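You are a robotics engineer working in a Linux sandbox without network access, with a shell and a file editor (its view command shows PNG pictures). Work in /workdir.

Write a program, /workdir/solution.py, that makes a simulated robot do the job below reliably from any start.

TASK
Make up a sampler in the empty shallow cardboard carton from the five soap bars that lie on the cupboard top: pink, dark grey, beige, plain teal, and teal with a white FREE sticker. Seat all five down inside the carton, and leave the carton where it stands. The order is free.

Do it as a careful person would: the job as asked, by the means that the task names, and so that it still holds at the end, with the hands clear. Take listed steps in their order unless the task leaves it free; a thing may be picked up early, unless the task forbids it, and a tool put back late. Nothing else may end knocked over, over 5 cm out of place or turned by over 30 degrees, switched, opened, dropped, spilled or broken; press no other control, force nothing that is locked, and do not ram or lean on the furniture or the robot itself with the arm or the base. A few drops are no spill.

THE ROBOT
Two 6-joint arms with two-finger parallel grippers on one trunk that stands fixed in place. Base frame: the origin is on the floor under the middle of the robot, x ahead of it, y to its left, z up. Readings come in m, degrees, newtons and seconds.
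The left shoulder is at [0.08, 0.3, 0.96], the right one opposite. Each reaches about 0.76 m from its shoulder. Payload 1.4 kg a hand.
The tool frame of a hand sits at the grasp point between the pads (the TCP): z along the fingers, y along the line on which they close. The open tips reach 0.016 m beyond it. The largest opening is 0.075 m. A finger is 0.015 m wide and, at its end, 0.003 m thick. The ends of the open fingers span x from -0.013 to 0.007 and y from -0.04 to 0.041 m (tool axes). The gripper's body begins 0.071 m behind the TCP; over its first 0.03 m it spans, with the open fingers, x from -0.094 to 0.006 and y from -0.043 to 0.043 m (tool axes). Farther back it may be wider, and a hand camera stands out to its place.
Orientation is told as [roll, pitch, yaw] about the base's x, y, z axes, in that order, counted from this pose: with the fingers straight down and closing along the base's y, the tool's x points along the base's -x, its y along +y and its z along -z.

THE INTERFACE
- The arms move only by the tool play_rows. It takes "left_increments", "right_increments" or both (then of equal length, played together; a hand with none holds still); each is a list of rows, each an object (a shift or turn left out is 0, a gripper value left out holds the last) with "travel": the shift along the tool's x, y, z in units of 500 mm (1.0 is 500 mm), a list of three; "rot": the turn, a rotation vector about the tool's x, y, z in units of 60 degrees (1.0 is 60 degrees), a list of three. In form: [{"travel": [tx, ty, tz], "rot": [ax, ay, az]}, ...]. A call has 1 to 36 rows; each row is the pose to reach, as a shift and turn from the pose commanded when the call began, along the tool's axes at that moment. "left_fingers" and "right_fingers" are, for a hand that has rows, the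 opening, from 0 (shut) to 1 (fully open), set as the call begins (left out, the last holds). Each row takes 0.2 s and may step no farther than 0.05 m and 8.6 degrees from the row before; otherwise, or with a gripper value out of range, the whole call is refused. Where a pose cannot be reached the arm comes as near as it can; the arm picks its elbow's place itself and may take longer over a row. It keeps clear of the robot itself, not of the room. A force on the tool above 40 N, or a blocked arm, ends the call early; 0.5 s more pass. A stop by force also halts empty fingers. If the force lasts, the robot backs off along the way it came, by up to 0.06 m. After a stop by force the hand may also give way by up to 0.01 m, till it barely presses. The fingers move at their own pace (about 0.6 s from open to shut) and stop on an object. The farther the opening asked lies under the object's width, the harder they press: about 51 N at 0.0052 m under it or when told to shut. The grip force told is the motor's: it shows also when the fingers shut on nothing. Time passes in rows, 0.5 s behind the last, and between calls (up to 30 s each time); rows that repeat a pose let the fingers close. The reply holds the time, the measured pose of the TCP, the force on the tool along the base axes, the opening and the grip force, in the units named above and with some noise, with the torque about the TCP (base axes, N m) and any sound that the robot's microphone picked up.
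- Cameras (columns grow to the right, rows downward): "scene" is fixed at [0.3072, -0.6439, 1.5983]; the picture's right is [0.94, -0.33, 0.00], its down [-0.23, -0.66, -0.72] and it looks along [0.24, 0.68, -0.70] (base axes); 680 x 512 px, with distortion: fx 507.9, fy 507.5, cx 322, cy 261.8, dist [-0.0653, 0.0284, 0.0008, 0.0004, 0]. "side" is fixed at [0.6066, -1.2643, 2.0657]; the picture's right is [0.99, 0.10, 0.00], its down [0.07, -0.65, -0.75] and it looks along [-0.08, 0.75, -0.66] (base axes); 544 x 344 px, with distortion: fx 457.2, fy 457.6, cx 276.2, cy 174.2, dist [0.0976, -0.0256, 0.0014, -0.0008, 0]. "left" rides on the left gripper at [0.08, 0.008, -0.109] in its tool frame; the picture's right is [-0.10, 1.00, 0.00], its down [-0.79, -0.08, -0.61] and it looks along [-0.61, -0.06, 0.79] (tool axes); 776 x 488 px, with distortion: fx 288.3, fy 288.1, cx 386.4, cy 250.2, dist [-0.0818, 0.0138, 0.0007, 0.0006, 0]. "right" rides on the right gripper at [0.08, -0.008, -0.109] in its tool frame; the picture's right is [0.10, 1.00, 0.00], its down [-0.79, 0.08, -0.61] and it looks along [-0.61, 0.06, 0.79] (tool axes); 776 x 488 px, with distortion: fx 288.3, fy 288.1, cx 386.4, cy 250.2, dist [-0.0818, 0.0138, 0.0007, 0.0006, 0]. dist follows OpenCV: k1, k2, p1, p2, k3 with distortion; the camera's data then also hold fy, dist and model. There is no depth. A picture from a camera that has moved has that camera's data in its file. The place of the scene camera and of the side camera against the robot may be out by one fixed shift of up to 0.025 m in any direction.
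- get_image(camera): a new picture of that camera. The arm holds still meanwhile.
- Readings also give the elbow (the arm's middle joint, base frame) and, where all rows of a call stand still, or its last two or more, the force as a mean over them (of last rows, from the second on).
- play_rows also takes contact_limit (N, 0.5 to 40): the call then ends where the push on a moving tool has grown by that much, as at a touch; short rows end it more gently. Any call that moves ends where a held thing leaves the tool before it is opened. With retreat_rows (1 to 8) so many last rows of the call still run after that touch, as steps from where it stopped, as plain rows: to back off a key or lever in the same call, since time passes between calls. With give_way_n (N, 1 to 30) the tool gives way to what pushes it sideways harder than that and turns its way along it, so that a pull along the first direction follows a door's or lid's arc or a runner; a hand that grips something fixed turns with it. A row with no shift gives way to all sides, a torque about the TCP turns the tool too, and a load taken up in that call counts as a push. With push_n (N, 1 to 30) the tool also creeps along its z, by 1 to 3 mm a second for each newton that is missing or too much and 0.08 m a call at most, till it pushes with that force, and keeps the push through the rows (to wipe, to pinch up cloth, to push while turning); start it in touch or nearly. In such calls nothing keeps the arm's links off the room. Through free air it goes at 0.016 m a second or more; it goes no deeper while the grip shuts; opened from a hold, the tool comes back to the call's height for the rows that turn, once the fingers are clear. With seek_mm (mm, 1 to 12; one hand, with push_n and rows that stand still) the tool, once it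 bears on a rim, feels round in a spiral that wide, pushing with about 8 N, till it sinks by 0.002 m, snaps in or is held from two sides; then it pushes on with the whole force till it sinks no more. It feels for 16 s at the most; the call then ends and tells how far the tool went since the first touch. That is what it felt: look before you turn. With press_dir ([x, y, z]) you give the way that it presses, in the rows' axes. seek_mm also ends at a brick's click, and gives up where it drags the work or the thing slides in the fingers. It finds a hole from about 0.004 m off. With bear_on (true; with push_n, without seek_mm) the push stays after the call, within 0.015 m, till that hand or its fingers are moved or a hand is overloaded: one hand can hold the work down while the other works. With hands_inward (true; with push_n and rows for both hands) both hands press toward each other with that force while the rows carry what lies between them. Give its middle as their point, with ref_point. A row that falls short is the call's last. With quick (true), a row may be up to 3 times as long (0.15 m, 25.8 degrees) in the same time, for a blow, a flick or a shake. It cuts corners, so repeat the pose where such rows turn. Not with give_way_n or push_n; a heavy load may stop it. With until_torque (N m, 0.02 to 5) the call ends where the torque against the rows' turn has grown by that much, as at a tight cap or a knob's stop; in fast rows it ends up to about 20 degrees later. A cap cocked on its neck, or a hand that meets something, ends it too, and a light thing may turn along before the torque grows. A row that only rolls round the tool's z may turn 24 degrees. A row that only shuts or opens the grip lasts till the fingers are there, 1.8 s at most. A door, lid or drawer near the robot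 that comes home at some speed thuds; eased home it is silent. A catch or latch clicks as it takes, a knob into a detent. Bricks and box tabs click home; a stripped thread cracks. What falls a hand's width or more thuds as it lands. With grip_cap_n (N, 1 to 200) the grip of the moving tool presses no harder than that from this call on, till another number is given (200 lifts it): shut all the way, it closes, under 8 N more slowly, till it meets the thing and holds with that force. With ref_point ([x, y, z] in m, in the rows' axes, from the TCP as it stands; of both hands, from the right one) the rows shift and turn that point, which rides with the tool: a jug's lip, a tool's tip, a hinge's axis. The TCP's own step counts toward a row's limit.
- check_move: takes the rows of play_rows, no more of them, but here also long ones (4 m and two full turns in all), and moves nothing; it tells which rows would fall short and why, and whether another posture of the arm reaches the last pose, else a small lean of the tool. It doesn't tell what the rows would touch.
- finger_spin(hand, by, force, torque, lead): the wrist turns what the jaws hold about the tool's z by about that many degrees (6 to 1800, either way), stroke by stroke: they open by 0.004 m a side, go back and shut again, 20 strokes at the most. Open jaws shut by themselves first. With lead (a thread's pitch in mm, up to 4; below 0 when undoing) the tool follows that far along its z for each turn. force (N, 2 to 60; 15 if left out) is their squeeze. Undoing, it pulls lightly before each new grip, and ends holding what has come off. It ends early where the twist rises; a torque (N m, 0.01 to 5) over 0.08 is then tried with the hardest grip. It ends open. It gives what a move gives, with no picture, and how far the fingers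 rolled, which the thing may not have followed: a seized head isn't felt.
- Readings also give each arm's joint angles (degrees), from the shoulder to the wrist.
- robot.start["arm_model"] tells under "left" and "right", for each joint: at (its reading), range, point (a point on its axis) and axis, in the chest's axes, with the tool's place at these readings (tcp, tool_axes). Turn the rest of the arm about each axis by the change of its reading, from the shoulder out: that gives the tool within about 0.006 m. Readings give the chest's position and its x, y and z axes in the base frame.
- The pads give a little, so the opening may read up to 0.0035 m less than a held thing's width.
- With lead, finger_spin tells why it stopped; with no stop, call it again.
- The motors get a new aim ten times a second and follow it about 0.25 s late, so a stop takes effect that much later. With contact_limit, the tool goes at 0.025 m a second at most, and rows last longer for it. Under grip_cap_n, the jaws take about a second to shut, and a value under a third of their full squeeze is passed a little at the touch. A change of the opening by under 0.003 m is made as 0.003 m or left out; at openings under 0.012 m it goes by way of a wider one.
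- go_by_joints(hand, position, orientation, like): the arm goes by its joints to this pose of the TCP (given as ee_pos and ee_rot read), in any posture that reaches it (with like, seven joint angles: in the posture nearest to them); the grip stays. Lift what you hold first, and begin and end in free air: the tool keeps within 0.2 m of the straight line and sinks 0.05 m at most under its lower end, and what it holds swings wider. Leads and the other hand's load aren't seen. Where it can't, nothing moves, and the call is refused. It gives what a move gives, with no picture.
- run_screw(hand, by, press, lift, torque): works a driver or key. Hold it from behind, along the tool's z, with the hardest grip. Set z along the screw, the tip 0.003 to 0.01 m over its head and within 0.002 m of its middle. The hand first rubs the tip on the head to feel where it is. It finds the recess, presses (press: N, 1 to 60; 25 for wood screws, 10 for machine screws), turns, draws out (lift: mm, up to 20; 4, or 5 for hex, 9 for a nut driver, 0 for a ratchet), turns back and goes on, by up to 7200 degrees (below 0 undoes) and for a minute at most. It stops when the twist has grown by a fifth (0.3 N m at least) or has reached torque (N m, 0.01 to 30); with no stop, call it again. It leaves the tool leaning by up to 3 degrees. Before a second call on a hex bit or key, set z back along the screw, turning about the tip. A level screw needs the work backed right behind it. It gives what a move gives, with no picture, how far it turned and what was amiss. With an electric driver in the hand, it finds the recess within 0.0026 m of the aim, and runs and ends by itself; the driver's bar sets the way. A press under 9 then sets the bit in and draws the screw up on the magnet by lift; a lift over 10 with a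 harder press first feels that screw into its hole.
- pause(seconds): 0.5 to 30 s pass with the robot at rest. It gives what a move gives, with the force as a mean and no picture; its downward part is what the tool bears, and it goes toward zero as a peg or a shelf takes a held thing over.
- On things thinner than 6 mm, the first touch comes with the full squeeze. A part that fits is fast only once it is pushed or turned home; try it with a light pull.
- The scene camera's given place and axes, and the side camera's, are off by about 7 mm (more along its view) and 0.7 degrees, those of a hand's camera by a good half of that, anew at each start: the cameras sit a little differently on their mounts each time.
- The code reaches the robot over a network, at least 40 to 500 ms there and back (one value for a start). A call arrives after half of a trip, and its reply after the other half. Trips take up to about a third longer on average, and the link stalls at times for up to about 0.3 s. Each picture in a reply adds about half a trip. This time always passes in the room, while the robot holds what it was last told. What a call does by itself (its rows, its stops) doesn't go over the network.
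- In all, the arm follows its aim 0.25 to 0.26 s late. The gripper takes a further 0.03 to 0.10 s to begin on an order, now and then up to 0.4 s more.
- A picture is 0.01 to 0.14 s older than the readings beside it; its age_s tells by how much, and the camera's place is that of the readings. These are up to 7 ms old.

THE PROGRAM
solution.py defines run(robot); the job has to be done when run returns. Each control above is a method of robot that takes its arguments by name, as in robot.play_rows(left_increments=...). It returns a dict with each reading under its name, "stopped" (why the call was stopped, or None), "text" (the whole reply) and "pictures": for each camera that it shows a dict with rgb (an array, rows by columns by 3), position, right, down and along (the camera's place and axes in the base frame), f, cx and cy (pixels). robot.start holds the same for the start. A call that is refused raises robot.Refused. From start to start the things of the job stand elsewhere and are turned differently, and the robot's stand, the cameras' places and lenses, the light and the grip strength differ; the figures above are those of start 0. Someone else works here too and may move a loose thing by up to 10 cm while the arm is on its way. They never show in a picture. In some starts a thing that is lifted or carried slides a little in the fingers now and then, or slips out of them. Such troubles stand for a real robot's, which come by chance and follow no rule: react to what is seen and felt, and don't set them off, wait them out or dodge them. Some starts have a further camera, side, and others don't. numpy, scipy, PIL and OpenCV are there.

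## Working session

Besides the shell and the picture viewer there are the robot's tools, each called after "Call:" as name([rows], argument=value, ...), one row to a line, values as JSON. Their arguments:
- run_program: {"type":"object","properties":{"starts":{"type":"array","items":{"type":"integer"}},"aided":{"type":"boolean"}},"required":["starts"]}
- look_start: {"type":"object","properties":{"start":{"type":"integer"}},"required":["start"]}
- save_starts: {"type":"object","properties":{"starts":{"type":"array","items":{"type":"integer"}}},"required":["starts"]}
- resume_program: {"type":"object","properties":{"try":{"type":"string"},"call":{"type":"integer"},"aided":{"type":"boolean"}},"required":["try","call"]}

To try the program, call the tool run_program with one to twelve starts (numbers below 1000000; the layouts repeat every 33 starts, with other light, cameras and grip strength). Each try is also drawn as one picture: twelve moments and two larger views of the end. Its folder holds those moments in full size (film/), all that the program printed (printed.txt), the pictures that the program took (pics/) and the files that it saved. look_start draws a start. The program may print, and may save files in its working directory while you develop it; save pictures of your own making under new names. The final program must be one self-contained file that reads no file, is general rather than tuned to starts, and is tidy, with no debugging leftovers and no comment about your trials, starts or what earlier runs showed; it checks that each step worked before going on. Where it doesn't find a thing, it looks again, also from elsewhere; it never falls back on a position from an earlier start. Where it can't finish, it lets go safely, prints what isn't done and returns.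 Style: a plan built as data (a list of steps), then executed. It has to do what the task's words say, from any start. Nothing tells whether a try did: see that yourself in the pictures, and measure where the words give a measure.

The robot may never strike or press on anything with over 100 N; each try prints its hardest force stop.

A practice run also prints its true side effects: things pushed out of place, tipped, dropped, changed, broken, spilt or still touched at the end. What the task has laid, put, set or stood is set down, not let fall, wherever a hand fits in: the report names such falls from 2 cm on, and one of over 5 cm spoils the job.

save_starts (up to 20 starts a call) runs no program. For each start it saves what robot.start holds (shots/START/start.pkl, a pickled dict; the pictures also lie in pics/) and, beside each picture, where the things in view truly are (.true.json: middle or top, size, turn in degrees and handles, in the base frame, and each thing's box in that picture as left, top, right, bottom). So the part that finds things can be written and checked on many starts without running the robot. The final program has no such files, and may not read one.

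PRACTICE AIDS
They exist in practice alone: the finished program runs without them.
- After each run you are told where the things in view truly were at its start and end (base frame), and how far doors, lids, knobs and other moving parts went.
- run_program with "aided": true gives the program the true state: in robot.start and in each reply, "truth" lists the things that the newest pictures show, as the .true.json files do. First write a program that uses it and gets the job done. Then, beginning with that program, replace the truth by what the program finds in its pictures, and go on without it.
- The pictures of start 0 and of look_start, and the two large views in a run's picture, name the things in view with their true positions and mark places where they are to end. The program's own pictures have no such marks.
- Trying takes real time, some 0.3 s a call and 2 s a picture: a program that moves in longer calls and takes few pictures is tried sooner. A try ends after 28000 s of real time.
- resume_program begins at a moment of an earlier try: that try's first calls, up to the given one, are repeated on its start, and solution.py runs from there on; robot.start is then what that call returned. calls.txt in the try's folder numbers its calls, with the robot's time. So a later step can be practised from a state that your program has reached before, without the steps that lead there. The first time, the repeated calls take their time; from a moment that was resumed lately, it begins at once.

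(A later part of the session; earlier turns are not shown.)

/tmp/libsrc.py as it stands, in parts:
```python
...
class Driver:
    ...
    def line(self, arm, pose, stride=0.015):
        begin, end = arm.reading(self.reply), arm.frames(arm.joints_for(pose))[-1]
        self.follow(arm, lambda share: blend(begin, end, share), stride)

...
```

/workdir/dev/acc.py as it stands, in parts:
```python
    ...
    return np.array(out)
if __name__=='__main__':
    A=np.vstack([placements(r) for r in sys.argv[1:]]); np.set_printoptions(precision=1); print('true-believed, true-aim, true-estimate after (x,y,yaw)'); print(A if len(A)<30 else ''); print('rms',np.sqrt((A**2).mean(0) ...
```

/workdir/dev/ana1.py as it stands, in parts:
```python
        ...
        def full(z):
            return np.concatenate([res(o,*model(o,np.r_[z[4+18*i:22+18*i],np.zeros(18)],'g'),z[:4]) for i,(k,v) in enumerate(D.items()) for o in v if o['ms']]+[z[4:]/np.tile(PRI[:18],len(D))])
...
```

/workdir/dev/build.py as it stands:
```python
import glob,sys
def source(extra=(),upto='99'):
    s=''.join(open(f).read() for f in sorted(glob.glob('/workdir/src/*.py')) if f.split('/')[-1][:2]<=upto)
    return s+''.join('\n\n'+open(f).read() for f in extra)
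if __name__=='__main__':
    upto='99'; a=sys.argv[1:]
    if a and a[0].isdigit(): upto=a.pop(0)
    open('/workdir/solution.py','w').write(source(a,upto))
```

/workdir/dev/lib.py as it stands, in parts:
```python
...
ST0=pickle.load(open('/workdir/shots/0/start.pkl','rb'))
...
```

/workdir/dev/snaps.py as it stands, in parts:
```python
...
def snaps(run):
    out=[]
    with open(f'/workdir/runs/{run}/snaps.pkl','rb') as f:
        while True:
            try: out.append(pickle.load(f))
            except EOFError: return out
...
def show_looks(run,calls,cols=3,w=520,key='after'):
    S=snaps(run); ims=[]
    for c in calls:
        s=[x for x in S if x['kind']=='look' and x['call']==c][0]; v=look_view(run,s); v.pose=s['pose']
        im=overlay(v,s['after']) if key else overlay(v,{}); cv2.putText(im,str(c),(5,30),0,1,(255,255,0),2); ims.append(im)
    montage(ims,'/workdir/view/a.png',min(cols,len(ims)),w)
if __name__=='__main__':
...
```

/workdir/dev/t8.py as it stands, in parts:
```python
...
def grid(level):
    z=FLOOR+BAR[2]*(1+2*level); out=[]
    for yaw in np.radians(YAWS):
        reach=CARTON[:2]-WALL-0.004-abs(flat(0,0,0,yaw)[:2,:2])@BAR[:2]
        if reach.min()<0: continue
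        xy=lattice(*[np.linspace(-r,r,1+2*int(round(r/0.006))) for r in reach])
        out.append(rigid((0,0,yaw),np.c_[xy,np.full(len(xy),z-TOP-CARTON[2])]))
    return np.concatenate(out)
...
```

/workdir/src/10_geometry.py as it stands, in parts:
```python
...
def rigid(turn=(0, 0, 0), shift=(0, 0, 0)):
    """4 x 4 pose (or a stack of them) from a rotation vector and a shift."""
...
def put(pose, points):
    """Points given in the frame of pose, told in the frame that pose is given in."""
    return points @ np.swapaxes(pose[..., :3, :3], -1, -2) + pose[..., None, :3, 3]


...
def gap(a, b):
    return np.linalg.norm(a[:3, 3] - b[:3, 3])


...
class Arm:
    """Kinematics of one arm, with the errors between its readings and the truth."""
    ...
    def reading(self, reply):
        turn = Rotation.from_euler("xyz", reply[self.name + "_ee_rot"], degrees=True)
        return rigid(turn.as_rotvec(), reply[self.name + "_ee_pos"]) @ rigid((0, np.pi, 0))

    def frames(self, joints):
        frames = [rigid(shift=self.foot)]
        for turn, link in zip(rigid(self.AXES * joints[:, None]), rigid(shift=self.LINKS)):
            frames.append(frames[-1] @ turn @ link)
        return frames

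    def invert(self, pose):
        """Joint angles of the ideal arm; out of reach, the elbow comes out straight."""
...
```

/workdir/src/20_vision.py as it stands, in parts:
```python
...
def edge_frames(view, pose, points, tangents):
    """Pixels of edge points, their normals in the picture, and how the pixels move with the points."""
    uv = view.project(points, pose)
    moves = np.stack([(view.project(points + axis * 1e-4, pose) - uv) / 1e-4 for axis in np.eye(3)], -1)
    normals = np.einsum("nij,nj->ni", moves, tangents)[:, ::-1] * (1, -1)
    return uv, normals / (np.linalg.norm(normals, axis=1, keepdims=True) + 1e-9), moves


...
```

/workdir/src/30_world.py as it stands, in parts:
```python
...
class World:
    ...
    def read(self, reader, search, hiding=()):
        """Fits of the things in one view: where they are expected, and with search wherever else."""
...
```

```bash
cd /workdir; cat src/50_plan.py; cat runs/018_start16/log.txt | cut -c1-260 | head -150
```

```text
# ---------------------------------------------------------------------------------- planning

# action is "carry" (how: the grip) or "shove" (how: the stroke); goal is in the carton's frame.
Step = namedtuple("Step", "action name arm how goal")
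RELAY, DRAW = 2.5, 6.0                        # costs of setting a bar down on the way, and of shoving it
EASE = 1.5, 2.0                               # cost up to which setting down is easy, by layer
INSIDE = CARTON[:2] - WALL


def level_of(carton, pose):
    """The layer (0 or 1) in which a bar lies flat inside the carton, else None."""
    local = put(inv(carton) @ pose, corners(BAR))
    if (abs(local[:, :2]) < CARTON[:2] + 0.003).all() and local[:, 2].max() < CARTON[2] - 0.005:
        return int(local[:, 2].mean() + CARTON[2] > WALL + 2 * BAR[2]) if abs(pose[2, 2]) > 0.99 else None


def slot_grid(level, yaws, spacing):
    """Poses in which a bar could lie in one layer, in the carton's frame."""
    slots = []
    for yaw in np.radians(yaws):
        play = INSIDE - 0.004 - abs(flat(0, 0, 0, yaw)[:2, :2]) @ BAR[:2]
        if play.min() >= 0:
            axes = [np.linspace(-p, p, 1 + 2 * round(p / spacing)) for p in play]
            slots.append(rigid((0, 0, yaw), lattice(*axes, [WALL + BAR[2] * (1 + 2 * level) - CARTON[2]])))
    return np.concatenate(slots)


SLOTS = slot_grid(0, (0, 75, 90, 105), 0.006), slot_grid(1, range(0, 180, 15), 0.009)


def finger_room(slots, others):
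    """For each pair of bars, the gap that is left between them for a finger."""
    def one_way(a, b):
        points = put(inv(a)[:, None] @ b, corners(BAR)[::2])[..., :2]
        gaps = np.maximum(points.min(2), -points.max(2)) - BAR[:2]
        return np.maximum(gaps[..., 0] + 0.006, gaps[..., 1])
    return np.minimum(one_way(slots, others), one_way(others, slots).T)


def footing(slots, bars):
    """How far each slot's middle lies within what these bars would hold up."""
    spots = lattice(np.linspace(-0.054, 0.054, 19), np.linspace(-0.027, 0.027, 10), [0])
    borne = np.zeros((len(slots), len(spots)), bool)
    for bar in bars:
        borne |= (abs(put(inv(bar) @ slots, spots)[..., :2]) < BAR[:2] - 0.002).all(2)
    angles = np.linspace(0, 2 * np.pi, 16, endpoint=False)
    outwards = spots[:, :2] @ np.array([np.cos(angles), np.sin(angles)])
    return np.where(borne[..., None], outwards, -1).max(1).min(1)


def strokes_on(bar, spots, slants, lengths):
    """Strokes against the ends of a bar and against spots along its sides."""
    sides = [((x, y * BAR[1], 0), -y * np.pi / 2) for x in spots for y in (-1, 1)]
    sides += [((x * BAR[0], y / 2, 0), (1 + x) * np.pi / 2) for x in (-1, 1) for y in spots]
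    strokes = [(bar[:3, :3] @ spot, length * flat(0, 0, 0, yaw_of(bar) + inward + slant)[:3, 0])
               for spot, inward in sides for slant in np.radians(slants) for length in lengths]
    return Stroke(*np.swapaxes(strokes, 0, 1))


def slides(bar, strokes, radius):
    """The poses that a bar passes through, by stroke, guess and time; friction holds it at about that radius."""
    misses = np.cross(UP, strokes.travel / np.linalg.norm(strokes.travel, axis=1, keepdims=True))[:, None]
    spot = strokes.spot[:, None] + misses * np.array([[-0.002], [0], [0.002]])
    lever, step, turn, poses = spot, strokes.travel[:, None] / 6, 0, []
    for count in range(1, 7):
        turn = turn + UP * np.cross(lever, step) / (radius**2 + (spot**2).sum(2, keepdims=True))
        lever = put(rigid(turn), spot[..., None, :])[..., 0, :]
        poses.append(rigid(turn, bar[:3, 3] + spot + count * step - lever) @ shifted(bar, -bar[:3, 3]))
    return np.stack(poses, 2)


class Planner:
    """Builds the list of steps that fills the carton: three bars on its floor and two on them."""

    def __init__(self, world, failures):
        self.arms, self.ground, self.failures = world.arms, world.ground, failures
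        self.things, self.margins = world.flattened(), ROOMY
        self.carton = self.things["carton"]
        self.away = self.carton[:3, 0] * np.sign(self.carton[:2, 0] @ self.carton[:2, 3])

    def plan(self):
        """The steps as far as they can be foreseen."""
        plan = []
        while self.bars(None) and len(plan) < 24:
            steps = self.next_steps()
            if not steps:
                break
            for step in steps:
                level = level_of(self.carton, self.things[step.name])
                row = self.row(level) if step.action == "shove" and level is not None else []
                self.things[step.name] = self.carton @ step.goal
                self.close_up(row)
            plan += steps
        return plan

    def bars(self, level):
        return [name for name in NAMES if name in self.things and level_of(self.carton, self.things[name]) == level]

    def without(self, *names):
        return {name: pose for name, pose in self.things.items() if name not in names}

    def next_steps(self):
        """Fill the layer at ease if that can be; else by feeding bars in and pushing them on; else anyhow."""
        level = int(len(self.bars(0)) >= 3)
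        slots, count = SLOTS[level], min(len(self.bars(None)), 2 if level else 3 - len(self.bars(0)))
        feed = slots[(abs(slots[:, 0, 0]) < 0.01) & (abs(slots[:, 1, 3]) < 0.008) & (abs(self.depth(slots) + 0.025) < 0.03)]
        for self.margins in (ROOMY, TIGHT):
            steps = (self.fill(level, slots, count, EASE[level]) or self.push(level)
                     or self.fill(level, feed, 1, EASE[level]) or self.fill(level, slots, count)
                     or self.fill(level, feed, 1))
            if steps:
                return steps
        return self.fill(level, slots, 1) or self.fill(1 - level, SLOTS[1 - level], 1)

    def depth(self, slots):
        """How far along the carton the slots lie, counted away from the robot."""
        return slots[..., 0, 3] * (self.carton[:3, 0] @ self.away)

    def each_grip(self, cost):
        return np.array([[cost(arm, grip) for grip in GRIPS] for arm in self.arms])

    def failed(self, arm, grip):
        return [step for step in self.failures if step.arm is arm and step.how is grip]

    def picking(self, name):
        """What it costs to take the bar, by arm and grip."""
        def cost(arm, grip):
            setback = sum(step.name == name for step in self.failed(arm, grip))
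            return pick_option(arm, grip, self.things[name], self.without(name), self.margins).cost + setback
        return self.each_grip(cost)

    def placing(self, poses, things, slants=SLANTS):
        """What it costs to set a bar down, by arm, grip and pose."""
        def cost(arm, grip):
            setback = sum(np.linalg.norm((self.carton @ step.goal - poses)[:, :3, 3], axis=1) < 0.015
                          for step in self.failed(arm, grip))
            return place_options(arm, grip, poses, things, self.margins, slants).cost + 0.7 * setback
        return self.each_grip(cost)

    def wobbliness(self, level, slots):
        """Cost of lying insecurely on the layer below."""
        if level and len(slots):
            return squeeze(footing(slots, [self.things[name] for name in self.bars(0)]), 0.012, 0.024)
        return np.zeros(len(slots))

    def fill(self, level, slots, count, limit=np.inf):
        """Choose count slots of a layer and the bars for them; gives the steps for the first."""
        loose, slots = self.bars(None), self.carton @ slots
        if self.bars(level):
            slots = slots[finger_room(slots, np.array([self.things[n] for n in self.bars(level)])).min(1) > 0.006]
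        wobbly = self.wobbliness(level, slots)
        slots, wobbly = slots[np.isfinite(wobbly)], wobbly[np.isfinite(wobbly)]
        if not len(slots):
            return None
        fixed = self.without(*loose)
        placing = self.placing(slots, fixed) + wobbly
        usable = placing.min((0, 1)) < limit
        slots, placing = slots[usable], placing[..., usable]
        picking, costs, draw = [self.picking(name) for name in loose], [], functools.cache(self.draw)
        for name, picks in zip(loose, picking):
            picks = picks[..., None]
            if np.isinf(picks.min()):           # to be drawn to the arm of its side, and best left till last
                own = np.array([[[arm.side * self.things[name][1, 3] >= 0]] for arm in self.arms])
                picks = np.where(own, DRAW + 10 * slots[:, 0, 3], np.inf)
            costs.append(np.minimum((picks + placing).min((0, 1)), picks.min((0, 1)) + RELAY + placing.min((0, 1))))
        for pairs in best_sets(np.array(costs), 2.5 * squeeze(finger_room(slots, slots), 0.010, 0.020), count)[:60:4]:
            bars, chosen = zip(*sorted(pairs, key=lambda pair: -slots[pair[1], 0, 3]))
            chosen = slots[list(chosen)]
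            if all(self.placing(chosen[[k]], {**fixed, **dict(enumerate(chosen[:k]))}).min() < limit + 0.5
                   for k in range(1, count)):
                name, picks = loose[bars[0]], picking[bars[0]]
                steps = draw(name) if np.isinf(picks.min()) else self.move(name, picks, chosen[0])
                if steps:
                    return steps
        return None

    def move(self, name, picking, slot):
        """Carry a bar to its slot, if need be by way of a spot where it can be taken afresh."""
        def carry(costs, pose):
            arm, grip = np.unravel_index(costs.argmin(), costs.shape)
            return Step("carry", name, self.arms[arm], GRIPS[grip], inv(self.carton) @ pose)

        others = self.without(name)
        placing = self.placing(slot[None], others)[..., 0]
        direct = picking + placing
        if direct.min() > picking.min() + RELAY + placing.min():
            spots, resting = self.spots(others)
            first, second = picking[..., None] + resting, placing[..., None] + resting
            total = first.min((0, 1)) + second.min((0, 1))
            if total.min() < direct.min():
                best = (total + np.linalg.norm(spots[:, :3, 3] - self.things[name][:3, 3], axis=1)).argmin()
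                return [carry(first[..., best], spots[best]), carry(second[..., best], slot)]
        return [carry(direct, slot)] if np.isfinite(direct.min()) else None

    def spots(self, things):
        """Free places on the top, and what it costs to set a bar down there or take it up, by arm and grip."""
        grid = lattice(np.arange(0.3, 0.72, 0.03), np.arange(-0.4, 0.41, 0.04), np.radians(range(0, 180, 20)))
        spots = rigid(np.outer(grid[:, 2], UP), grid * (1, 1, 0) + (TOP + BAR[2]) * UP)
        unsafe = squeeze(self.footprint_room(spots, things), 0.015, 0.016) + squeeze(self.on_ground(spots), 0.03, 0.031)
        keep = np.argsort(unsafe)[:max(np.isfinite(unsafe).sum(), 1)]
        return spots[keep], self.placing(spots[keep], things, [(0, 0)]) + unsafe[keep]

    def on_ground(self, poses):
        """How far the poses lie within the part of the top that things have been seen standing on."""
        return np.array([cv2.pointPolygonTest(self.ground, tuple(pose[:2, 3]), True) for pose in poses])

    def footprint_room(self, poses, things):
        room = clearance(put(poses, BAR_POINTS), things)
        return np.where([in_carton(self.carton, pose) for pose in poses], -1, room)

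    def draw(self, name):
        """Shove a bar that cannot be taken towards where it can."""
        def remoteness(poses):
            turns = abs((yaw_of(poses)[:, None] - yaw_of(spots) + np.pi / 2) % np.pi - np.pi / 2)
            ways = np.linalg.norm(poses[:, None, :2, 3] - spots[:, :2, 3], axis=2) + 0.04 * turns
            return (3 + resting.min((0, 1)) / 2 + 30 * ways).min(1)

        bar, others = self.things[name], self.without(name)
        spots, resting = self.spots(others)
        strokes = strokes_on(bar, (-0.04, -0.02, 0, 0.02, 0.04), (-35, 0, 35), (0.03, 0.06, 0.09))
        ways = slides(bar, strokes, 0.064)
        ends = ways[:, :, -1].reshape(-1, 4, 4)
        room = self.footprint_room(ways.reshape(-1, 4, 4), others).reshape(len(ways), -1).min(1)
        room -= min(self.footprint_room(bar[None], others)[0] - 0.008, 0)
        costs = np.minimum(self.placing(ends, others, [(0, 0)]).min((0, 1)), remoteness(ends)).reshape(-1, 3).mean(1)
        costs[costs > remoteness(bar[None]) - 0.3] = np.inf
        costs += 2 * squeeze(room, 0.001, 0.015) + squeeze(self.on_ground(ways[:, 1, -1]), 0.005, 0.03)
        return self.shove(name, strokes, ways[:, 1, -1], 2 * costs, others)

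    def span(self, poses):
        """Where bars begin and end along the carton, and how much room they leave to its sides."""
        points = put(poses, corners(BAR)) - self.carton[:3, 3]
        depths = points @ self.away
        return depths.min(-1), depths.max(-1), INSIDE[1] - abs(points @ self.carton[:3, 1]).max(-1)

    def row(self, level):
        """The bars of a layer, nearest first."""
        return sorted(self.bars(level), key=lambda name: self.span(self.things[name])[0])

    def push(self, level):
        """Push the bars of a layer on along the carton, so that the next has room within reach."""
        row = self.row(level)
        if not row or self.bars(level + 1):
            return None
        (rear, *rears), (_, *fronts), (beside, *_) = self.span(np.array([self.things[name] for name in row]))
        bar, lengths = self.things[row[0]], (0.012, 0.02, 0.03, 0.04)
        strokes = strokes_on(bar, np.arange(-0.036, 0.037, 0.003), (-15, 0, 15), lengths)
        ways = slides(bar, strokes, 0.02)
        behind, ahead, aside = self.span(ways[:, :, -1])
        room = INSIDE[0] - ahead.max(1) - (sum(fronts) - sum(rears))
        gain = behind.mean(1) - rear
        costs = (squeeze(gain, 0.006, 0.008) - 80 * gain + squeeze(room, 0.002, 0.008)
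                 + squeeze(aside.min(1) - min(beside - 0.004, 0), 0.002, 0.012))
        costs[np.isfinite(costs)] += self.wobbliness(level, ways[np.isfinite(costs), 1, -1])
        by_length = costs.reshape(-1, len(lengths))
        by_length[by_length > by_length.min(0)] = np.inf
        return self.shove(row[0], strokes, ways[:, 1, -1], costs, self.without(*row))

    def shove(self, name, strokes, ends, costs, things):
        """The step for the stroke whose outcome and making cost least together."""
        best, steps = np.inf, None
        for at, arm in itertools.product(np.argsort(costs), self.arms):
            if costs[at] + 1 < best:
                stroke = Stroke(strokes.spot[at], strokes.travel[at])
                failed = sum(step.action == "shove" and step.name == name and step.arm is arm for step in self.failures)
                cost = costs[at] + stroke_options(arm, self.things[name], stroke, things, self.margins)[0].cost + failed
                if cost < best:
                    best, steps = cost, [Step("shove", name, arm, stroke, inv(self.carton) @ ends[at])]
        return steps

    def close_up(self, row):
        """Move each bar of a row on as far as the one before it demands."""
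        for before, name in zip(row, row[1:]):
            overlap = self.span(self.things[before])[1] - self.span(self.things[name])[0]
            self.things[name] = shifted(self.things[name], max(overlap, 0) * self.away)


def best_sets(costs, crowding, count):
    """Cheap ways to pair up to three bars with as many slots, best first; costs is by bar and slot."""
    sets = []
    for first, added in enumerate(costs.min(0, initial=np.inf) + crowding):
        free = np.flatnonzero(np.isfinite(added))
        totals = (np.zeros(()), added[free], added[free, None] + added[free] + crowding[np.ix_(free, free)])[count - 1]
        if np.isfinite(totals).any():
            sets.append(sorted([first, *free[list(np.unravel_index(totals.argmin(), totals.shape))]]))
    ways = [(costs[bars, slots].sum() + sum(crowding[pair] for pair in itertools.combinations(slots, 2)), bars, slots)
            for slots in set(map(tuple, sets)) for bars in itertools.permutations(range(len(costs)), count)]
    cheapest_of = {slots: bars for _, bars, slots in sorted(ways, reverse=True)}
    return [list(zip(bars, slots)) for cost, bars, slots in sorted(ways) if cheapest_of[slots] == bars and cost < np.inf]
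SURVEY #30 32s tpbc pbc tpbc tc tpbc stpc sdc s sdc dc sd spd s(511,-271,871|-106) t(694,265,871|136) p(544,268,870|-157) d(659,-294,871|31) b(533,386,871|5) c(638,41,890|133)
PLAN #30 39s c:pin:L(46,0)>0(35,-7,90) s:pin:L([-16,26],[18,-35])>0(-4,0,95) s:pin:L([-20,22],[29,-26])>0(-44,1,88) s:pin:L([-19,23],[25,-30])>0(-83,2,88) c:bei:L(46,0)>0(35,-7,90) s:bei:L([-16,26],[18,-35])>0(-4,0,95) c:sti:R(46,18)>0(70,-0,90) c:pla:L(46,35)
STEP #30 t=110 c:pin:L(46,0)>0(35,-7,90)
  look #34 t0.9 b0.6 c1.6 p2.6 wob 1.3
  look #38 t1.6 c1.9 wob 1.6
  look #41 t1.3 b0.4 c1.7 p2.4 wob 1.5
  look #45 t1.5 c1.5 wob 1.8
  down #48 cost 0.0 lean 46 slack 0.95 0,0,0 1,1,1 0,0,-1 F [1.1 0.2 2.8]
  up w 0.0605 -10,2,-22 -1,0,0 
  look #54 c3.2 wob 1.7 held None
  look #58 c1.8 wob 1.0 held None
  down #64 cost 0.6 lean 48 slack 0.21 0,0,8 1,0,-3 0,0,1 0,0,2 2,0,-2 -2,1,-2 F [-4.7  4.1 -2.2]
  release aim (36,-7,-16|90) believed (37,-7,-10|90 tilt13)
  up w 0.0665 1,0,-10 0,1,6 
  look #69 b1.8 c2.3 p+ wob 2.4
  done True (34,-7,-14|89) carton (636,41,890|133)
STEP #69 t=169 s:pin:L([-16,26],[18,-35])>0(-4,0,95)
  look #71 s1.4 t0.6 c2.4 p1.8 wob 2.2
  down #80 cost 1.4 lean 25 slack 0.19 -1,1,-2 -1,1,0 0,0,0 2,-1,1 1,-1,-2 1,0,0 F [-1.   0.5  0.1]
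  up w 0.0000 2,-2,-4 -1,-1,1 0,0,10 | stroke -1,6,-4 -2,0,-5 -2,0,-4
  look #89 s0.8 t1.7 d1.0 c2.6 p+ wob 2.4
  done False (-2,-0,-15|84) carton (636,40,889|133)
PLAN #89 26s s:pin:L([-20,22],[23,-32])>0(-42,-0,92) s:pin:L([-21,21],[27,-28])>0(-81,-1,92) s:pin:L([-12,30],[5,-10])>0(-93,3,90) c:bei:L(46,0)>0(53,0,90) s:bei:L([-20,22],[27,-29])>0(13,0,90) s:bei:L([-20,22],[27,-29])>0(-27,-0,90) c:sti:R(46,18)>0(53,0,90) 
STEP #89 t=214 s:pin:L([-20,22],[23,-32])>0(-42,-0,92)
  look #91 s0.6 t1.5 d1.0 c2.6 p1.1 wob 2.4
  down #100 cost 1.1 lean 30 slack 0.19 0,1,1 1,1,3 0,1,-1 -1,1,-3 1,0,-1 0,-1,-6 F [-8.2  3.6 -2.1]
  up w 0.0000 0,-1,-15 0,0,1 0,-1,0 | stroke -2,5,-4 1,0,6 1,0,5
  look #109 s1.1 c2.8 p+ wob 3.6
  done True (-42,1,-15|88) carton (636,39,889|133)
STEP #109 t=249 s:pin:L([-21,21],[27,-28])>0(-81,-1,92)
  look #111 s0.9 c2.8 p1.8 wob 3.9
  down #118 cost 0.8 lean 44 slack 0.57 0,1,1 0,1,2 0,0,0 0,0,0 F [0.9 0.  2. ]
  up w 0.0000 0,-1,-8 -2,0,-6 -1,0,0 | stroke -1,5,-5 2,-1,2 1,0,-4
  look #127 c7.3 s2.2 d1.3 p+ wob 1.7
  done False (-71,3,-15|85) carton (648,28,890|132)
PLAN #127 24s s:pin:L([-30,15],[15,-12])>0(-89,-4,91) c:bei:L(46,0)>0(47,-7,90) s:bei:L([-16,26],[18,-35])>0(8,0,95) s:bei:L([-20,22],[22,-20])>0(-22,0,90) c:sti:R(46,18)>0(58,0,90) s:dar:R([-54,-21],[11,27])>T(-244,188,69) c:dar:R(46,35)>1(-47,-7,90) c:pla:L(
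STEP #127 t=289 s:pin:L([-30,15],[15,-12])>0(-89,-4,91)
  look #129 s2.1 d1.0 c1.8 p1.1 wob 1.6
  down #136 cost 0.9 lean 47 slack 0.47 0,0,-1 1,0,5 -1,0,-2 0,0,1 F [-2.5  0.8  1.8]
  up w 0.0000 0,1,-18 0,-1,1 0,0,3 | stroke -1,3,-4 0,2,-4 1,0,-1
  look #145 t1.5 c1.4 p+ wob 2.0
  done False (-89,0,-15|91) carton (648,27,889|132)
PLAN #145 22s c:bei:L(46,0)>0(47,0,90) s:bei:L([-20,22],[26,-29])>0(7,0,90) s:bei:L([-20,22],[20,-22])>0(-23,-0,90) c:pla:L(46,18)>0(53,-7,90) c:sti:R(46,35)>1(-28,-7,90) s:dar:R([-54,-21],[11,27])>T(-243,188,69) c:dar:R(46,35)>1(56,0,90) 
STEP #145 t=343 c:bei:L(46,0)>0(47,0,90)
  look #147 t1.6 b1.2 c2.1 wob 1.8
  look #150 c2.4 b1.4 wob 2.2
  down #153 cost 0.0 lean 46 slack 0.91 0,0,-1 0,0,1 0,0,0 F [-3.8 -1.5  1.8]
  up w 0.0605 -10,-2,-24 -1,1,2 
  look #159 c2.0 p2.6 wob 2.6 held None
  look #163 c1.2 p1.7 wob 2.2 held None
  down #168 cost 0.5 lean 48 slack 0.19 0,0,5 1,0,2 -2,1,-4 1,0,-1 0,1,-1 F [-3.8  3.3 -2.3]
  release aim (47,-0,-17|90) believed (47,-0,-9|-90 tilt14)
  up w 0.0675 4,-1,-4 0,1,0 
  look #173 c0.8 p1.0 b+ wob 1.1
  done True (46,-1,-15|-90) carton (647,28,890|132)
STEP #173 t=384 s:bei:L([-20,22],[26,-29])>0(7,0,90)
  look #175 s0.9 t0.4 c4.7 p1.5 b1.2 wob 1.1
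  down #184 cost 2.9 lean 25 slack 0.20 0,1,0 0,1,2 -1,1,-4 0,0,-3 0,0,-2 1,0,-4 F [ 4.  -2.3  0. ]
  up w 0.0000 -4,1,-26 2,-1,5 | stroke -3,2,4 1,-1,8 3,-2,7
  look #192 s0.6 t1.3 d0.9 c1.2 p1.7 b+ wob 2.1
  done True (6,-1,-14|-91) carton (647,28,889|132)
STEP #192 t=403 s:bei:L([-20,22],[20,-22])>0(-23,-0,90)
  look #194 s0.7 t1.3 d0.8 c1.2 p1.5 b1.1 wob 1.9
  down #203 cost 0.6 lean 35 slack 0.19 0,0,4 -1,1,-5 2,-1,3 -1,0,-2 -1,0,-2 0,1,-2 F [-6.1  2.9 -0.7]
  up w 0.0000 -2,-1,-18 0,-1,-2 0,0,1 | stroke -2,4,-4 1,1,7 3,-2,7
  look #212 s0.7 c2.3 p1.6 b+ wob 1.7
  done True (-24,0,-14|-91) carton (647,28,889|132)
STEP #212 t=423 c:pla:L(46,18)>0(53,-7,90)
  look #215 t1.6 c1.7 wob 2.3
  look #218 t1.8 c1.9 wob 2.3
  down #221 cost 0.5 lean 46 slack 0.05 0,-1,1 -1,0,0 -1,0,-1 F [-5.4 -0.6  0.8]
  up w 0.0605 -3,-1,-25 -3,0,-2 -1,0,2 
  look #228 c1.2 p1.8 wob 2.1 held None
  look #232 c1.4 wob 2.0 held None
  down #238 cost 0.6 lean 47 slack 0.08 0,1,-3 1,0,5 -2,1,-6 2,1,-1 1,0,-1 -1,0,-1 F [-3.7  3.  -3.4]
  release aim (53,-8,-17|90) believed (53,-7,-11|90 tilt10)
  up w 0.0665 4,-2,1 0,2,-2 
  look #243 c0.9 p0.7 b1.1 t+ wob 1.1
  done True (53,-7,-15|90) carton (647,28,889|132)
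STEP #243 t=460 c:sti:R(46,35)>1(-28,-7,90)
  look #246 s1.6 d2.2 c1.6 wob 1.5
  look #249 s1.4 d1.5 c1.0 wob 0.8
  down #252 cost 0.9 lean 46 slack 0.45 0,1,0 0,0,3 0,0,0 F [0.2 0.  2.1]
  up w 0.0605 -6,1,-15 1,-1,-3 0,-1,1 
  look #259 c2.3 wob 2.2 held None
  look #263 c1.4 wob 2.0 held None
  down #269 cost 0.6 lean 50 slack 0.14 1,0,6 -1,-1,-4 1,1,0 1,0,3 2,1,-1 2,1,-1 F [ 1.6  0.2 -0.9]
  release aim (-30,-6,5|90) believed (-29,-10,13|91 tilt11)
  up w 0.0665 1,0,-4 0,-1,-2 
  look #274 c1.2 s+ t2.2 wob 1.3
  done True (-28,-10,6|91) carton (647,28,889|132)
STEP #274 t=502 s:dar:R([-54,-21],[11,27])>T(-243,188,69)
  look #276 d1.3 c2.6 s1.7 wob 2.3
  down #285 cost 0.3 lean 25 slack 0.41 -1,0,-4 1,0,-2 0,1,2 0,0,5 0,0,-2 -1,0,-2 F [-3.9  0.5 -0.9]
  up w 0.0000 3,0,-1 -1,1,0 1,0,5 | stroke -2,-3,-2 -1,0,-1
  look #293 d+ c1.9 s0.6 wob 1.2
  done False (-248,191,-18|-109) carton (647,28,889|132)
PLAN #293 0s c:dar:R(46,35)>1(56,0,90) 
STEP #293 t=526 c:dar:R(46,35)>1(56,0,90)
  look #296 d2.4 c1.3 wob 2.2
  look #300 d1.2 c1.1 wob 1.6
  down #303 cost 0.5 lean 46 slack 0.70 -1,0,-1 0,-1,2 0,1,-1 F [-1.  -0.3  1.6]
  up w 0.0605 -9,1,-23 0,0,-11 0,0,1 
  look #310 c1.4 s2.1 wob 1.8 held None
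  look #314 s2.4 wob 1.6 held None
  down #320 cost 0.0 lean 46 slack 0.29 1,0,0 1,-1,-1 1,2,7 0,1,4 1,1,3 0,1,3 F [-3.7 -2.5 -2. ]
  release aim (56,-0,4|90) believed (57,-1,9|-90)
  up w 0.0665 2,1,-1 0,0,12 
  look #325 c0.9 s1.6 d+ wob 1.0
  done True (57,1,7|-90) carton (647,28,889|132)
PLAN #325 0s  
END #327 t=567
```

```bash
cd /workdir/dev; cat lib.py; cat ed.py; cat > fr.py <<'E'
import sys,pickle,numpy as np
from lib import *
np.set_printoptions(precision=2,suppress=True,linewidth=200)
def load(run):
    out=[];f=open(f'/workdir/runs/{run}/snaps.pkl','rb')
    while True:
        try: out.append(pickle.load(f))
        except EOFError: break
    return out
S=load('018_start16')
R=[s for s in S if s['kind']=='rows']
print(len(R)); print(R[30]['args']); print(R[30]['reply'])
E
python3 fr.py 2>&1 | cut -c1-1500
```

```text
import build
open('/tmp/libsrc.py','w').write(build.source())
exec(compile(build.source(),'/tmp/libsrc.py','exec'))
import pickle,time,sys
np.set_printoptions(precision=2,suppress=True,linewidth=200)
def truth_poses(tr):
    bars=[t for t in tr if t['name']=='soap bar']; k=dict(zip(NAMES[:4],bars))
    for t in tr:
        if t['name']=='soap carton': k['carton']=t
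        if t['name']=='stickered soap bar': k['stickered teal']=t
    return {n:flat(*t['centre'][:2],TOP+(CARTON if n=='carton' else BAR)[2],np.radians(t['yaw'])) for n,t in k.items()}
def perr(a,b):
    return np.r_[(a[:3,3]-b[:3,3])*1000,(np.degrees(yaw_of(a)-yaw_of(b))+90)%180-90]
import json,glob
def layout(s):
    out={}
    for f in sorted(glob.glob(f'/workdir/shots/{s}/pics/*.true.json'),key=lambda f:'scene' not in f):
        for t in json.load(open(f))['things']: out[(t['name'],tuple(t['centre']))]=t
    T=list(out.values()); bars=[t for t in T if t['name']=='soap bar']
    right=[t for t in bars if t['centre'][1]<0]; left=sorted([t for t in bars if t['centre'][1]>0],key=lambda t:t['centre'][0])
    k={'dark grey':right[0]}; k.update(zip(('pink','beige','plain teal'),left))
    for t in T:
        if t['name']=='soap carton': k['carton']=t
        if t['name']=='stickered soap bar': k['stickered teal']=t
    return {n:flat(*t['centre'][:2],TOP+(CARTON if n=='carton' else BAR)[2],np.radians(t['yaw'])) for n,t in k.items()}
ST0=pickle.load(open('/workdir/shots/0/start.pkl','rb'))
def ideal(): return [Arm(h,ST0) for h in('left','right')]

def others_of(s):
    out={}
    for f in glob.glob(f'/workdir/shots/{s}/pics/*.true.json'):
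        for t in json.load(open(f))['things']: out[t['name']]=t
    return np.array(out['kitchen scale']['centre'][:2])
def fake_clutter(c):
    taken=(abs(PLAN-c)<(.115,.09)).all(2)|(abs(PLAN-c-(.202,.16))<(.02,.033)).all(2)
    k=Clutter.__new__(Clutter); k.distances=(cv2.distanceTransform(np.uint8(~taken),cv2.DIST_L2,5)-1)*CELL
    return {k:rigid(shift=(TOP+CARTON[2])*UP)}
def sub(f,a,b,n=1):
    s=open(f).read(); assert s.count(a)>=1,(f,a); open(f,'w').write(s.replace(a,b) if n==0 else s.replace(a,b,n))
def between(f,a,b,new):
    s=open(f).read(); i=s.index(a); j=s.index(b,i) if b else len(s); open(f,'w').write(s[:i]+new+s[j:])
G,V,W,R,P,M,J=['/workdir/src/'+n+'.py' for n in '10_geometry 20_vision 30_world 40_reach 50_plan 60_motion 70_job'.split()]
274
{'left_increments': [{'travel': [0.015492470552838089, -0.0003202135947877327, 0.014923972965754206], 'rot': [-0.00043763575045533266, -0.00020282432275937846, -0.00017069927171693073]}, {'travel': [0.030984941105675734, -0.0006404271895753821, 0.029847945931508246], 'rot': [-0.0008752715009106091, -0.00040564864551856844, -0.00034139854343383333]}, {'travel': [0.030984941105675734, -0.0006404271895753821, 0.029847945931508246], 'rot': [-0.0008752715009106091, -0.00040564864551856844, -0.00034139854343383333]}]}
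{'stopped': None, 't': 91.9, 'left_ee_pos': [0.5366, 0.2732, 0.8896], 'left_ee_rot': [3.2, -45.8, 22.8], 'left_force': [-0.5, -0.8, 1.0], 'left_moment': [-0.02, 0.05, 0.03], 'left_width': 0.075, 'left_gripper_force': 0.1, 'left_joint angles': [9.9, 24.4, 0.0, 104.3, 11.9, 115.6, 24.7], 'left_elbow': [0.1869, 0.278, 1.2001], 'right_ee_pos': [0.2999, -0.3948, 1.0996], 'right_ee_rot': [2.6, -34.2, -11.3], 'right_force': [1.2, 0.2, 2.0], 'right_moment': [-0.01, 0.05, -0.07], 'right_width': 0.075, 'right_gripper_force': 0.2, 'right_joint angles': [-26.5, -18.0, 0.0, 95.2, 70.1, 79.0, -12.7], 'right_elbow': [0.0049, -0.273, 1.2109], "left joints allow a turn about the tool's z of": [140.0, -90.0], 'chest position': [-0.0001, -0.0001, 0.96], 'chest axes': [[1.0, 0.0, 0.0], [0.0, 1.0, 0.0], [0.0, 0.0, 1.0]]}
```

```bash
cd /workdir/dev; cat > fr.py <<'E'
import sys,pickle,numpy as np
from lib import *
import matplotlib; matplotlib.use('Agg')
import matplotlib.pyplot as plt
def load(run):
    out=[];f=open(f'/workdir/runs/{run}/snaps.pkl','rb')
    while True:
        try: out.append(pickle.load(f))
        except EOFError: break
    return out
def track(run,name):
    arm=Arm(name,ST0); cmd=arm.reading(ST0); out=[]
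    for s in load(run):
        if s['kind']!='rows' or name+'_increments' not in s['args']: continue
        rows=s['args'][name+'_increments']
        P=[cmd@rigid(np.radians(np.array(r['rot'])*60),np.array(r['travel'])*.5) for r in rows]
        path=arm.invert(np.array([cmd]+P)); cmd=P[-1]; m=arm.reading(s['reply'])
        out.append(dict(call=s['call'],path=path,qc=path[-1],qm=arm.invert(m),w=s['reply'][name+'_width'],stop=s['reply']['stopped'],ja=np.array(s['reply'][name+'_joint angles']),cmd=cmd,m=m,F=s['reply'][name+'_force']))
    return out
if __name__=='__main__':
    run,name=sys.argv[1:3]
    T=track(run,name)
    qc=np.degrees([t['qc'] for t in T]); qm=np.degrees([t['qm'] for t in T])
    d=np.diff(qc,axis=0,prepend=qc[:1])
    fig,ax=plt.subplots(6,2,figsize=(18,13),width_ratios=(3,1))
    for j in range(6):
        ax[j,0].plot((qm-qc)[:,j],'k-',lw=.5); ax[j,0].scatter(range(len(T)),(qm-qc)[:,j],c=np.clip(d[:,j],-2,2),cmap='coolwarm',s=14); ax[j,0].grid()
        ax[j,1].scatter(np.clip(d[:,j],-6,6),(qm-qc)[:,j],s=6,c=[abs(t['w']-.0605)<.002 for t in T]); ax[j,1].grid()
    plt.tight_layout(); plt.savefig('/workdir/view/a.png',dpi=80)
E
python3 fr.py 018_start16 left
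```

```text
Traceback (most recent call last):
  File "/workdir/dev/fr.py", line 3, in <module>
    import matplotlib; matplotlib.use('Agg')
    ^^^^^^^^^^^^^^^^^
ModuleNotFoundError: No module named 'matplotlib'
```

```bash
cd /workdir/dev; python3 - <<'E'
s=open('fr.py').read()
s=s.replace("import matplotlib; matplotlib.use('Agg')\nimport matplotlib.pyplot as plt\n","")
s=s[:s.index("    fig,ax=")]+'''    rows=[]
    for j in range(6):
        rows.append(np.hstack([plot(np.arange(len(T)),(qm-qc)[:,j],np.clip(d[:,j]/2,-1,1),1000,170,True),plot(np.clip(d[:,j],-6,6),(qm-qc)[:,j],np.array([abs(t['w']-.0605)<.002 for t in T])*2.-1,400,170)]))
    cv2.imwrite('/workdir/view/a.png',np.vstack(rows))
'''
s=s.replace("if __name__","""def plot(x,y,c,W,H,line=False):
    im=np.full((H,W,3),255,np.uint8); lo,hi=np.percentile(y,[0.5,99.5]); lo-=.1*(hi-lo); hi+=.1*(hi-lo)
    X=(40+(x-x.min())/(np.ptp(x)+1e-9)*(W-50)).astype(int); Y=(H-(y-lo)/(hi-lo)*H).astype(int)
    st=min([s for s in (.1,.2,.5,1,2,5,10,20,50) if (hi-lo)/s<7]+[100])
    for g in np.arange(np.ceil(lo/st)*st,hi,st):
        yy=int(H-(g-lo)/(hi-lo)*H); cv2.line(im,(30,yy),(W,yy),(220,220,220)); cv2.putText(im,'%.1f'%g,(0,yy+4),0,.35,(0,0,0))
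    if line: cv2.polylines(im,[np.c_[X,Y].astype(np.int32)],False,(150,150,150))
    for a,b,k in zip(X,Y,c): cv2.circle(im,(int(a),int(b)),2,(int(128-127*k),int(150*(1-abs(k))),int(128+127*k)),-1)
    cv2.line(im,(0,H-1),(W,H-1),(0,0,0)); return im
if __name__""")
open('fr.py','w').write(s)
E
python3 fr.py 018_start16 left
```

```text
(no output)
```

View /workdir/view/a.png

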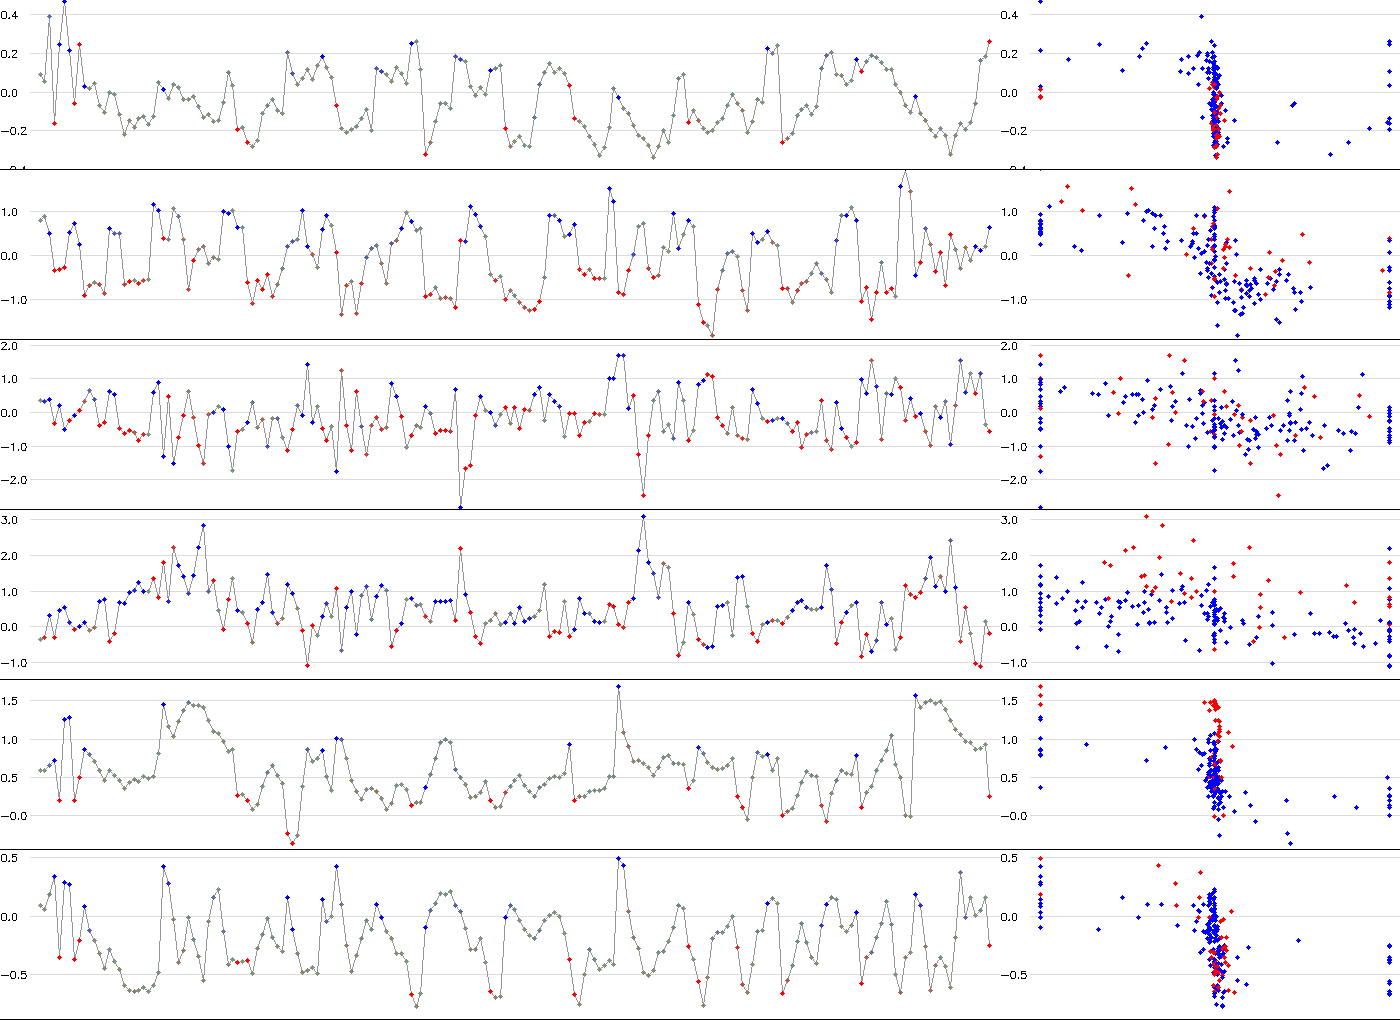

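```bash
cd /workdir/dev; cat > fr2.py <<'E'
from fr import *
from scipy.optimize import least_squares
D=[]
for run in ('018_start16','018_start8','018_start9'):
  for name in('left','right'):
    T=track(run,name); arm=Arm(name,ST0)
    for a,b in zip(T,T[1:]):
        if a['stop'] or b['stop']: print('stop',run,b['call']); continue
        D.append(dict(run=run,name=name,e0=a['qm']-a['qc'],e1=b['qm']-b['qc'],path=b['path'],q=b['qm'],held=abs(b['w']-.0605)<.002,arm=arm,call=b['call'],m=b['m'],w=b['w']))
print(len(D))
def feats(d):
    F=d['arm'].frames(d['q']); out=[]
    for j in range(6):
        ax=F[j][:3,:3]@Arm.AXES[j]; o=F[j][:3,3]
        tq=lambda p: ax@np.cross(p-o,(0,0,-1))
        out.append([1,tq(F[4][:3,3]) if j<3 else 0,tq(put(F[6],np.array([[0,0,-.12]]))[0]),d['held']*tq(F[6][:3,3])])
    return np.array(out)
X=np.array([feats(d) for d in D])
E0=np.degrees([d['e0'] for d in D]); E1=np.degrees([d['e1'] for d in D])
L=max(len(d['path']) for d in D); DQ=np.zeros((len(D),L,6))
for i,d in enumerate(D): DQ[i,:len(d['path'])-1]=np.degrees(np.diff(d['path'],axis=0))
size=np.array([gap(d['arm'].frames(d['path'][0])[-1],d['arm'].frames(d['path'][-1])[-1]) for d in D])
small=(size<.06)&(size>0.0003)&(abs(DQ.sum(1)).max(1)<25)
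def model(kind,p,j):
    sag=X[:,j]@p[:4]; b=p[4]+p[6]*abs(X[:,j,2]); e=E0[:,j].copy()
    for k in range(L):
        dq=DQ[:,k,j]
        if kind=='play': e=np.clip(e-p[5]*dq,sag-b,sag+b)
        else:
            inf=sag-b*np.sign(dq); e=inf+(e-inf)*np.exp(-abs(dq)*p[5]/abs(b))
    return e
def jac(d):
    F=d['arm'].frames(d['q']); return np.array([np.cross(F[j][:3,:3]@Arm.AXES[j],F[6][:3,3]-F[j][:3,3]) for j in range(6)]).T
JJ=np.array([jac(d) for d in D])
def cart(r): return np.einsum('nij,nj->ni',JJ,np.radians(r))*1000
print('none',(E1-E0)[small].std(0),cart(E1-E0)[small].std(0))
for kind in('play','dahl'):
    Rr=[]
    for j in range(6):
        r=least_squares(lambda p:(model(kind,p,j)-E1[:,j])[small],[E1[:,j].mean(),0,0,0,.5,1,0],loss='soft_l1',f_scale=.2); Rr.append(E1[:,j]-model(kind,r.x,j)); print(kind,j,r.x)
    Rr=np.array(Rr).T; print(kind,Rr[small].std(0),cart(Rr)[small].std(0))
E
python3 fr2.py
```

```text
609
none [0.11 0.79 1.35 0.89 0.2  0.18] [2.2  1.53 6.09]
play 0 [-3.57 -0.14  8.23  0.    3.75  0.17  0.  ]
play 1 [-47.16   3.28  65.25   1.57  47.04   0.19 -66.88]
play 2 [29.93 -2.42 -7.75  0.62 26.25  0.03  5.55]
play 3 [-57.14  -0.   -56.47   9.68  57.73   0.01  56.52]
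play 4 [-3.9   0.   28.03  6.42  4.75  0.17 29.69]
play 5 [  -2.98 -142.55    6.48    1.68    3.07    0.17   -4.97]
play [0.09 0.67 1.33 0.85 0.18 0.16] [2.12 1.38 5.55]
dahl 0 [-0.84 -0.07  0.13 -0.    1.96  0.09  0.  ]
dahl 1 [   2.48  201.42 -198.83   14.87    9.79    0.13   -4.18]
dahl 2 [ -286.2   6380.6  -5266.11   321.89   130.9      0.01  -118.93]
dahl 3 [        0.21 -11449373.92        -1.65        16.65         0.01         0.02        15.59]
dahl 4 [ -0.55 399.69  67.09 -39.61   1.46   0.13  31.08]
dahl 5 [    -2.07 -10879.76    -37.57   -199.64      2.17      0.1      39.41]
dahl [0.1  0.69 1.35 0.83 0.18 0.17] [2.14 1.6  6.35]/workdir/dev/fr2.py:30: RuntimeWarning: overflow encountered in multiply
  inf=sag-b*np.sign(dq); e=inf+(e-inf)*np.exp(-abs(dq)*p[5]/abs(b))
```

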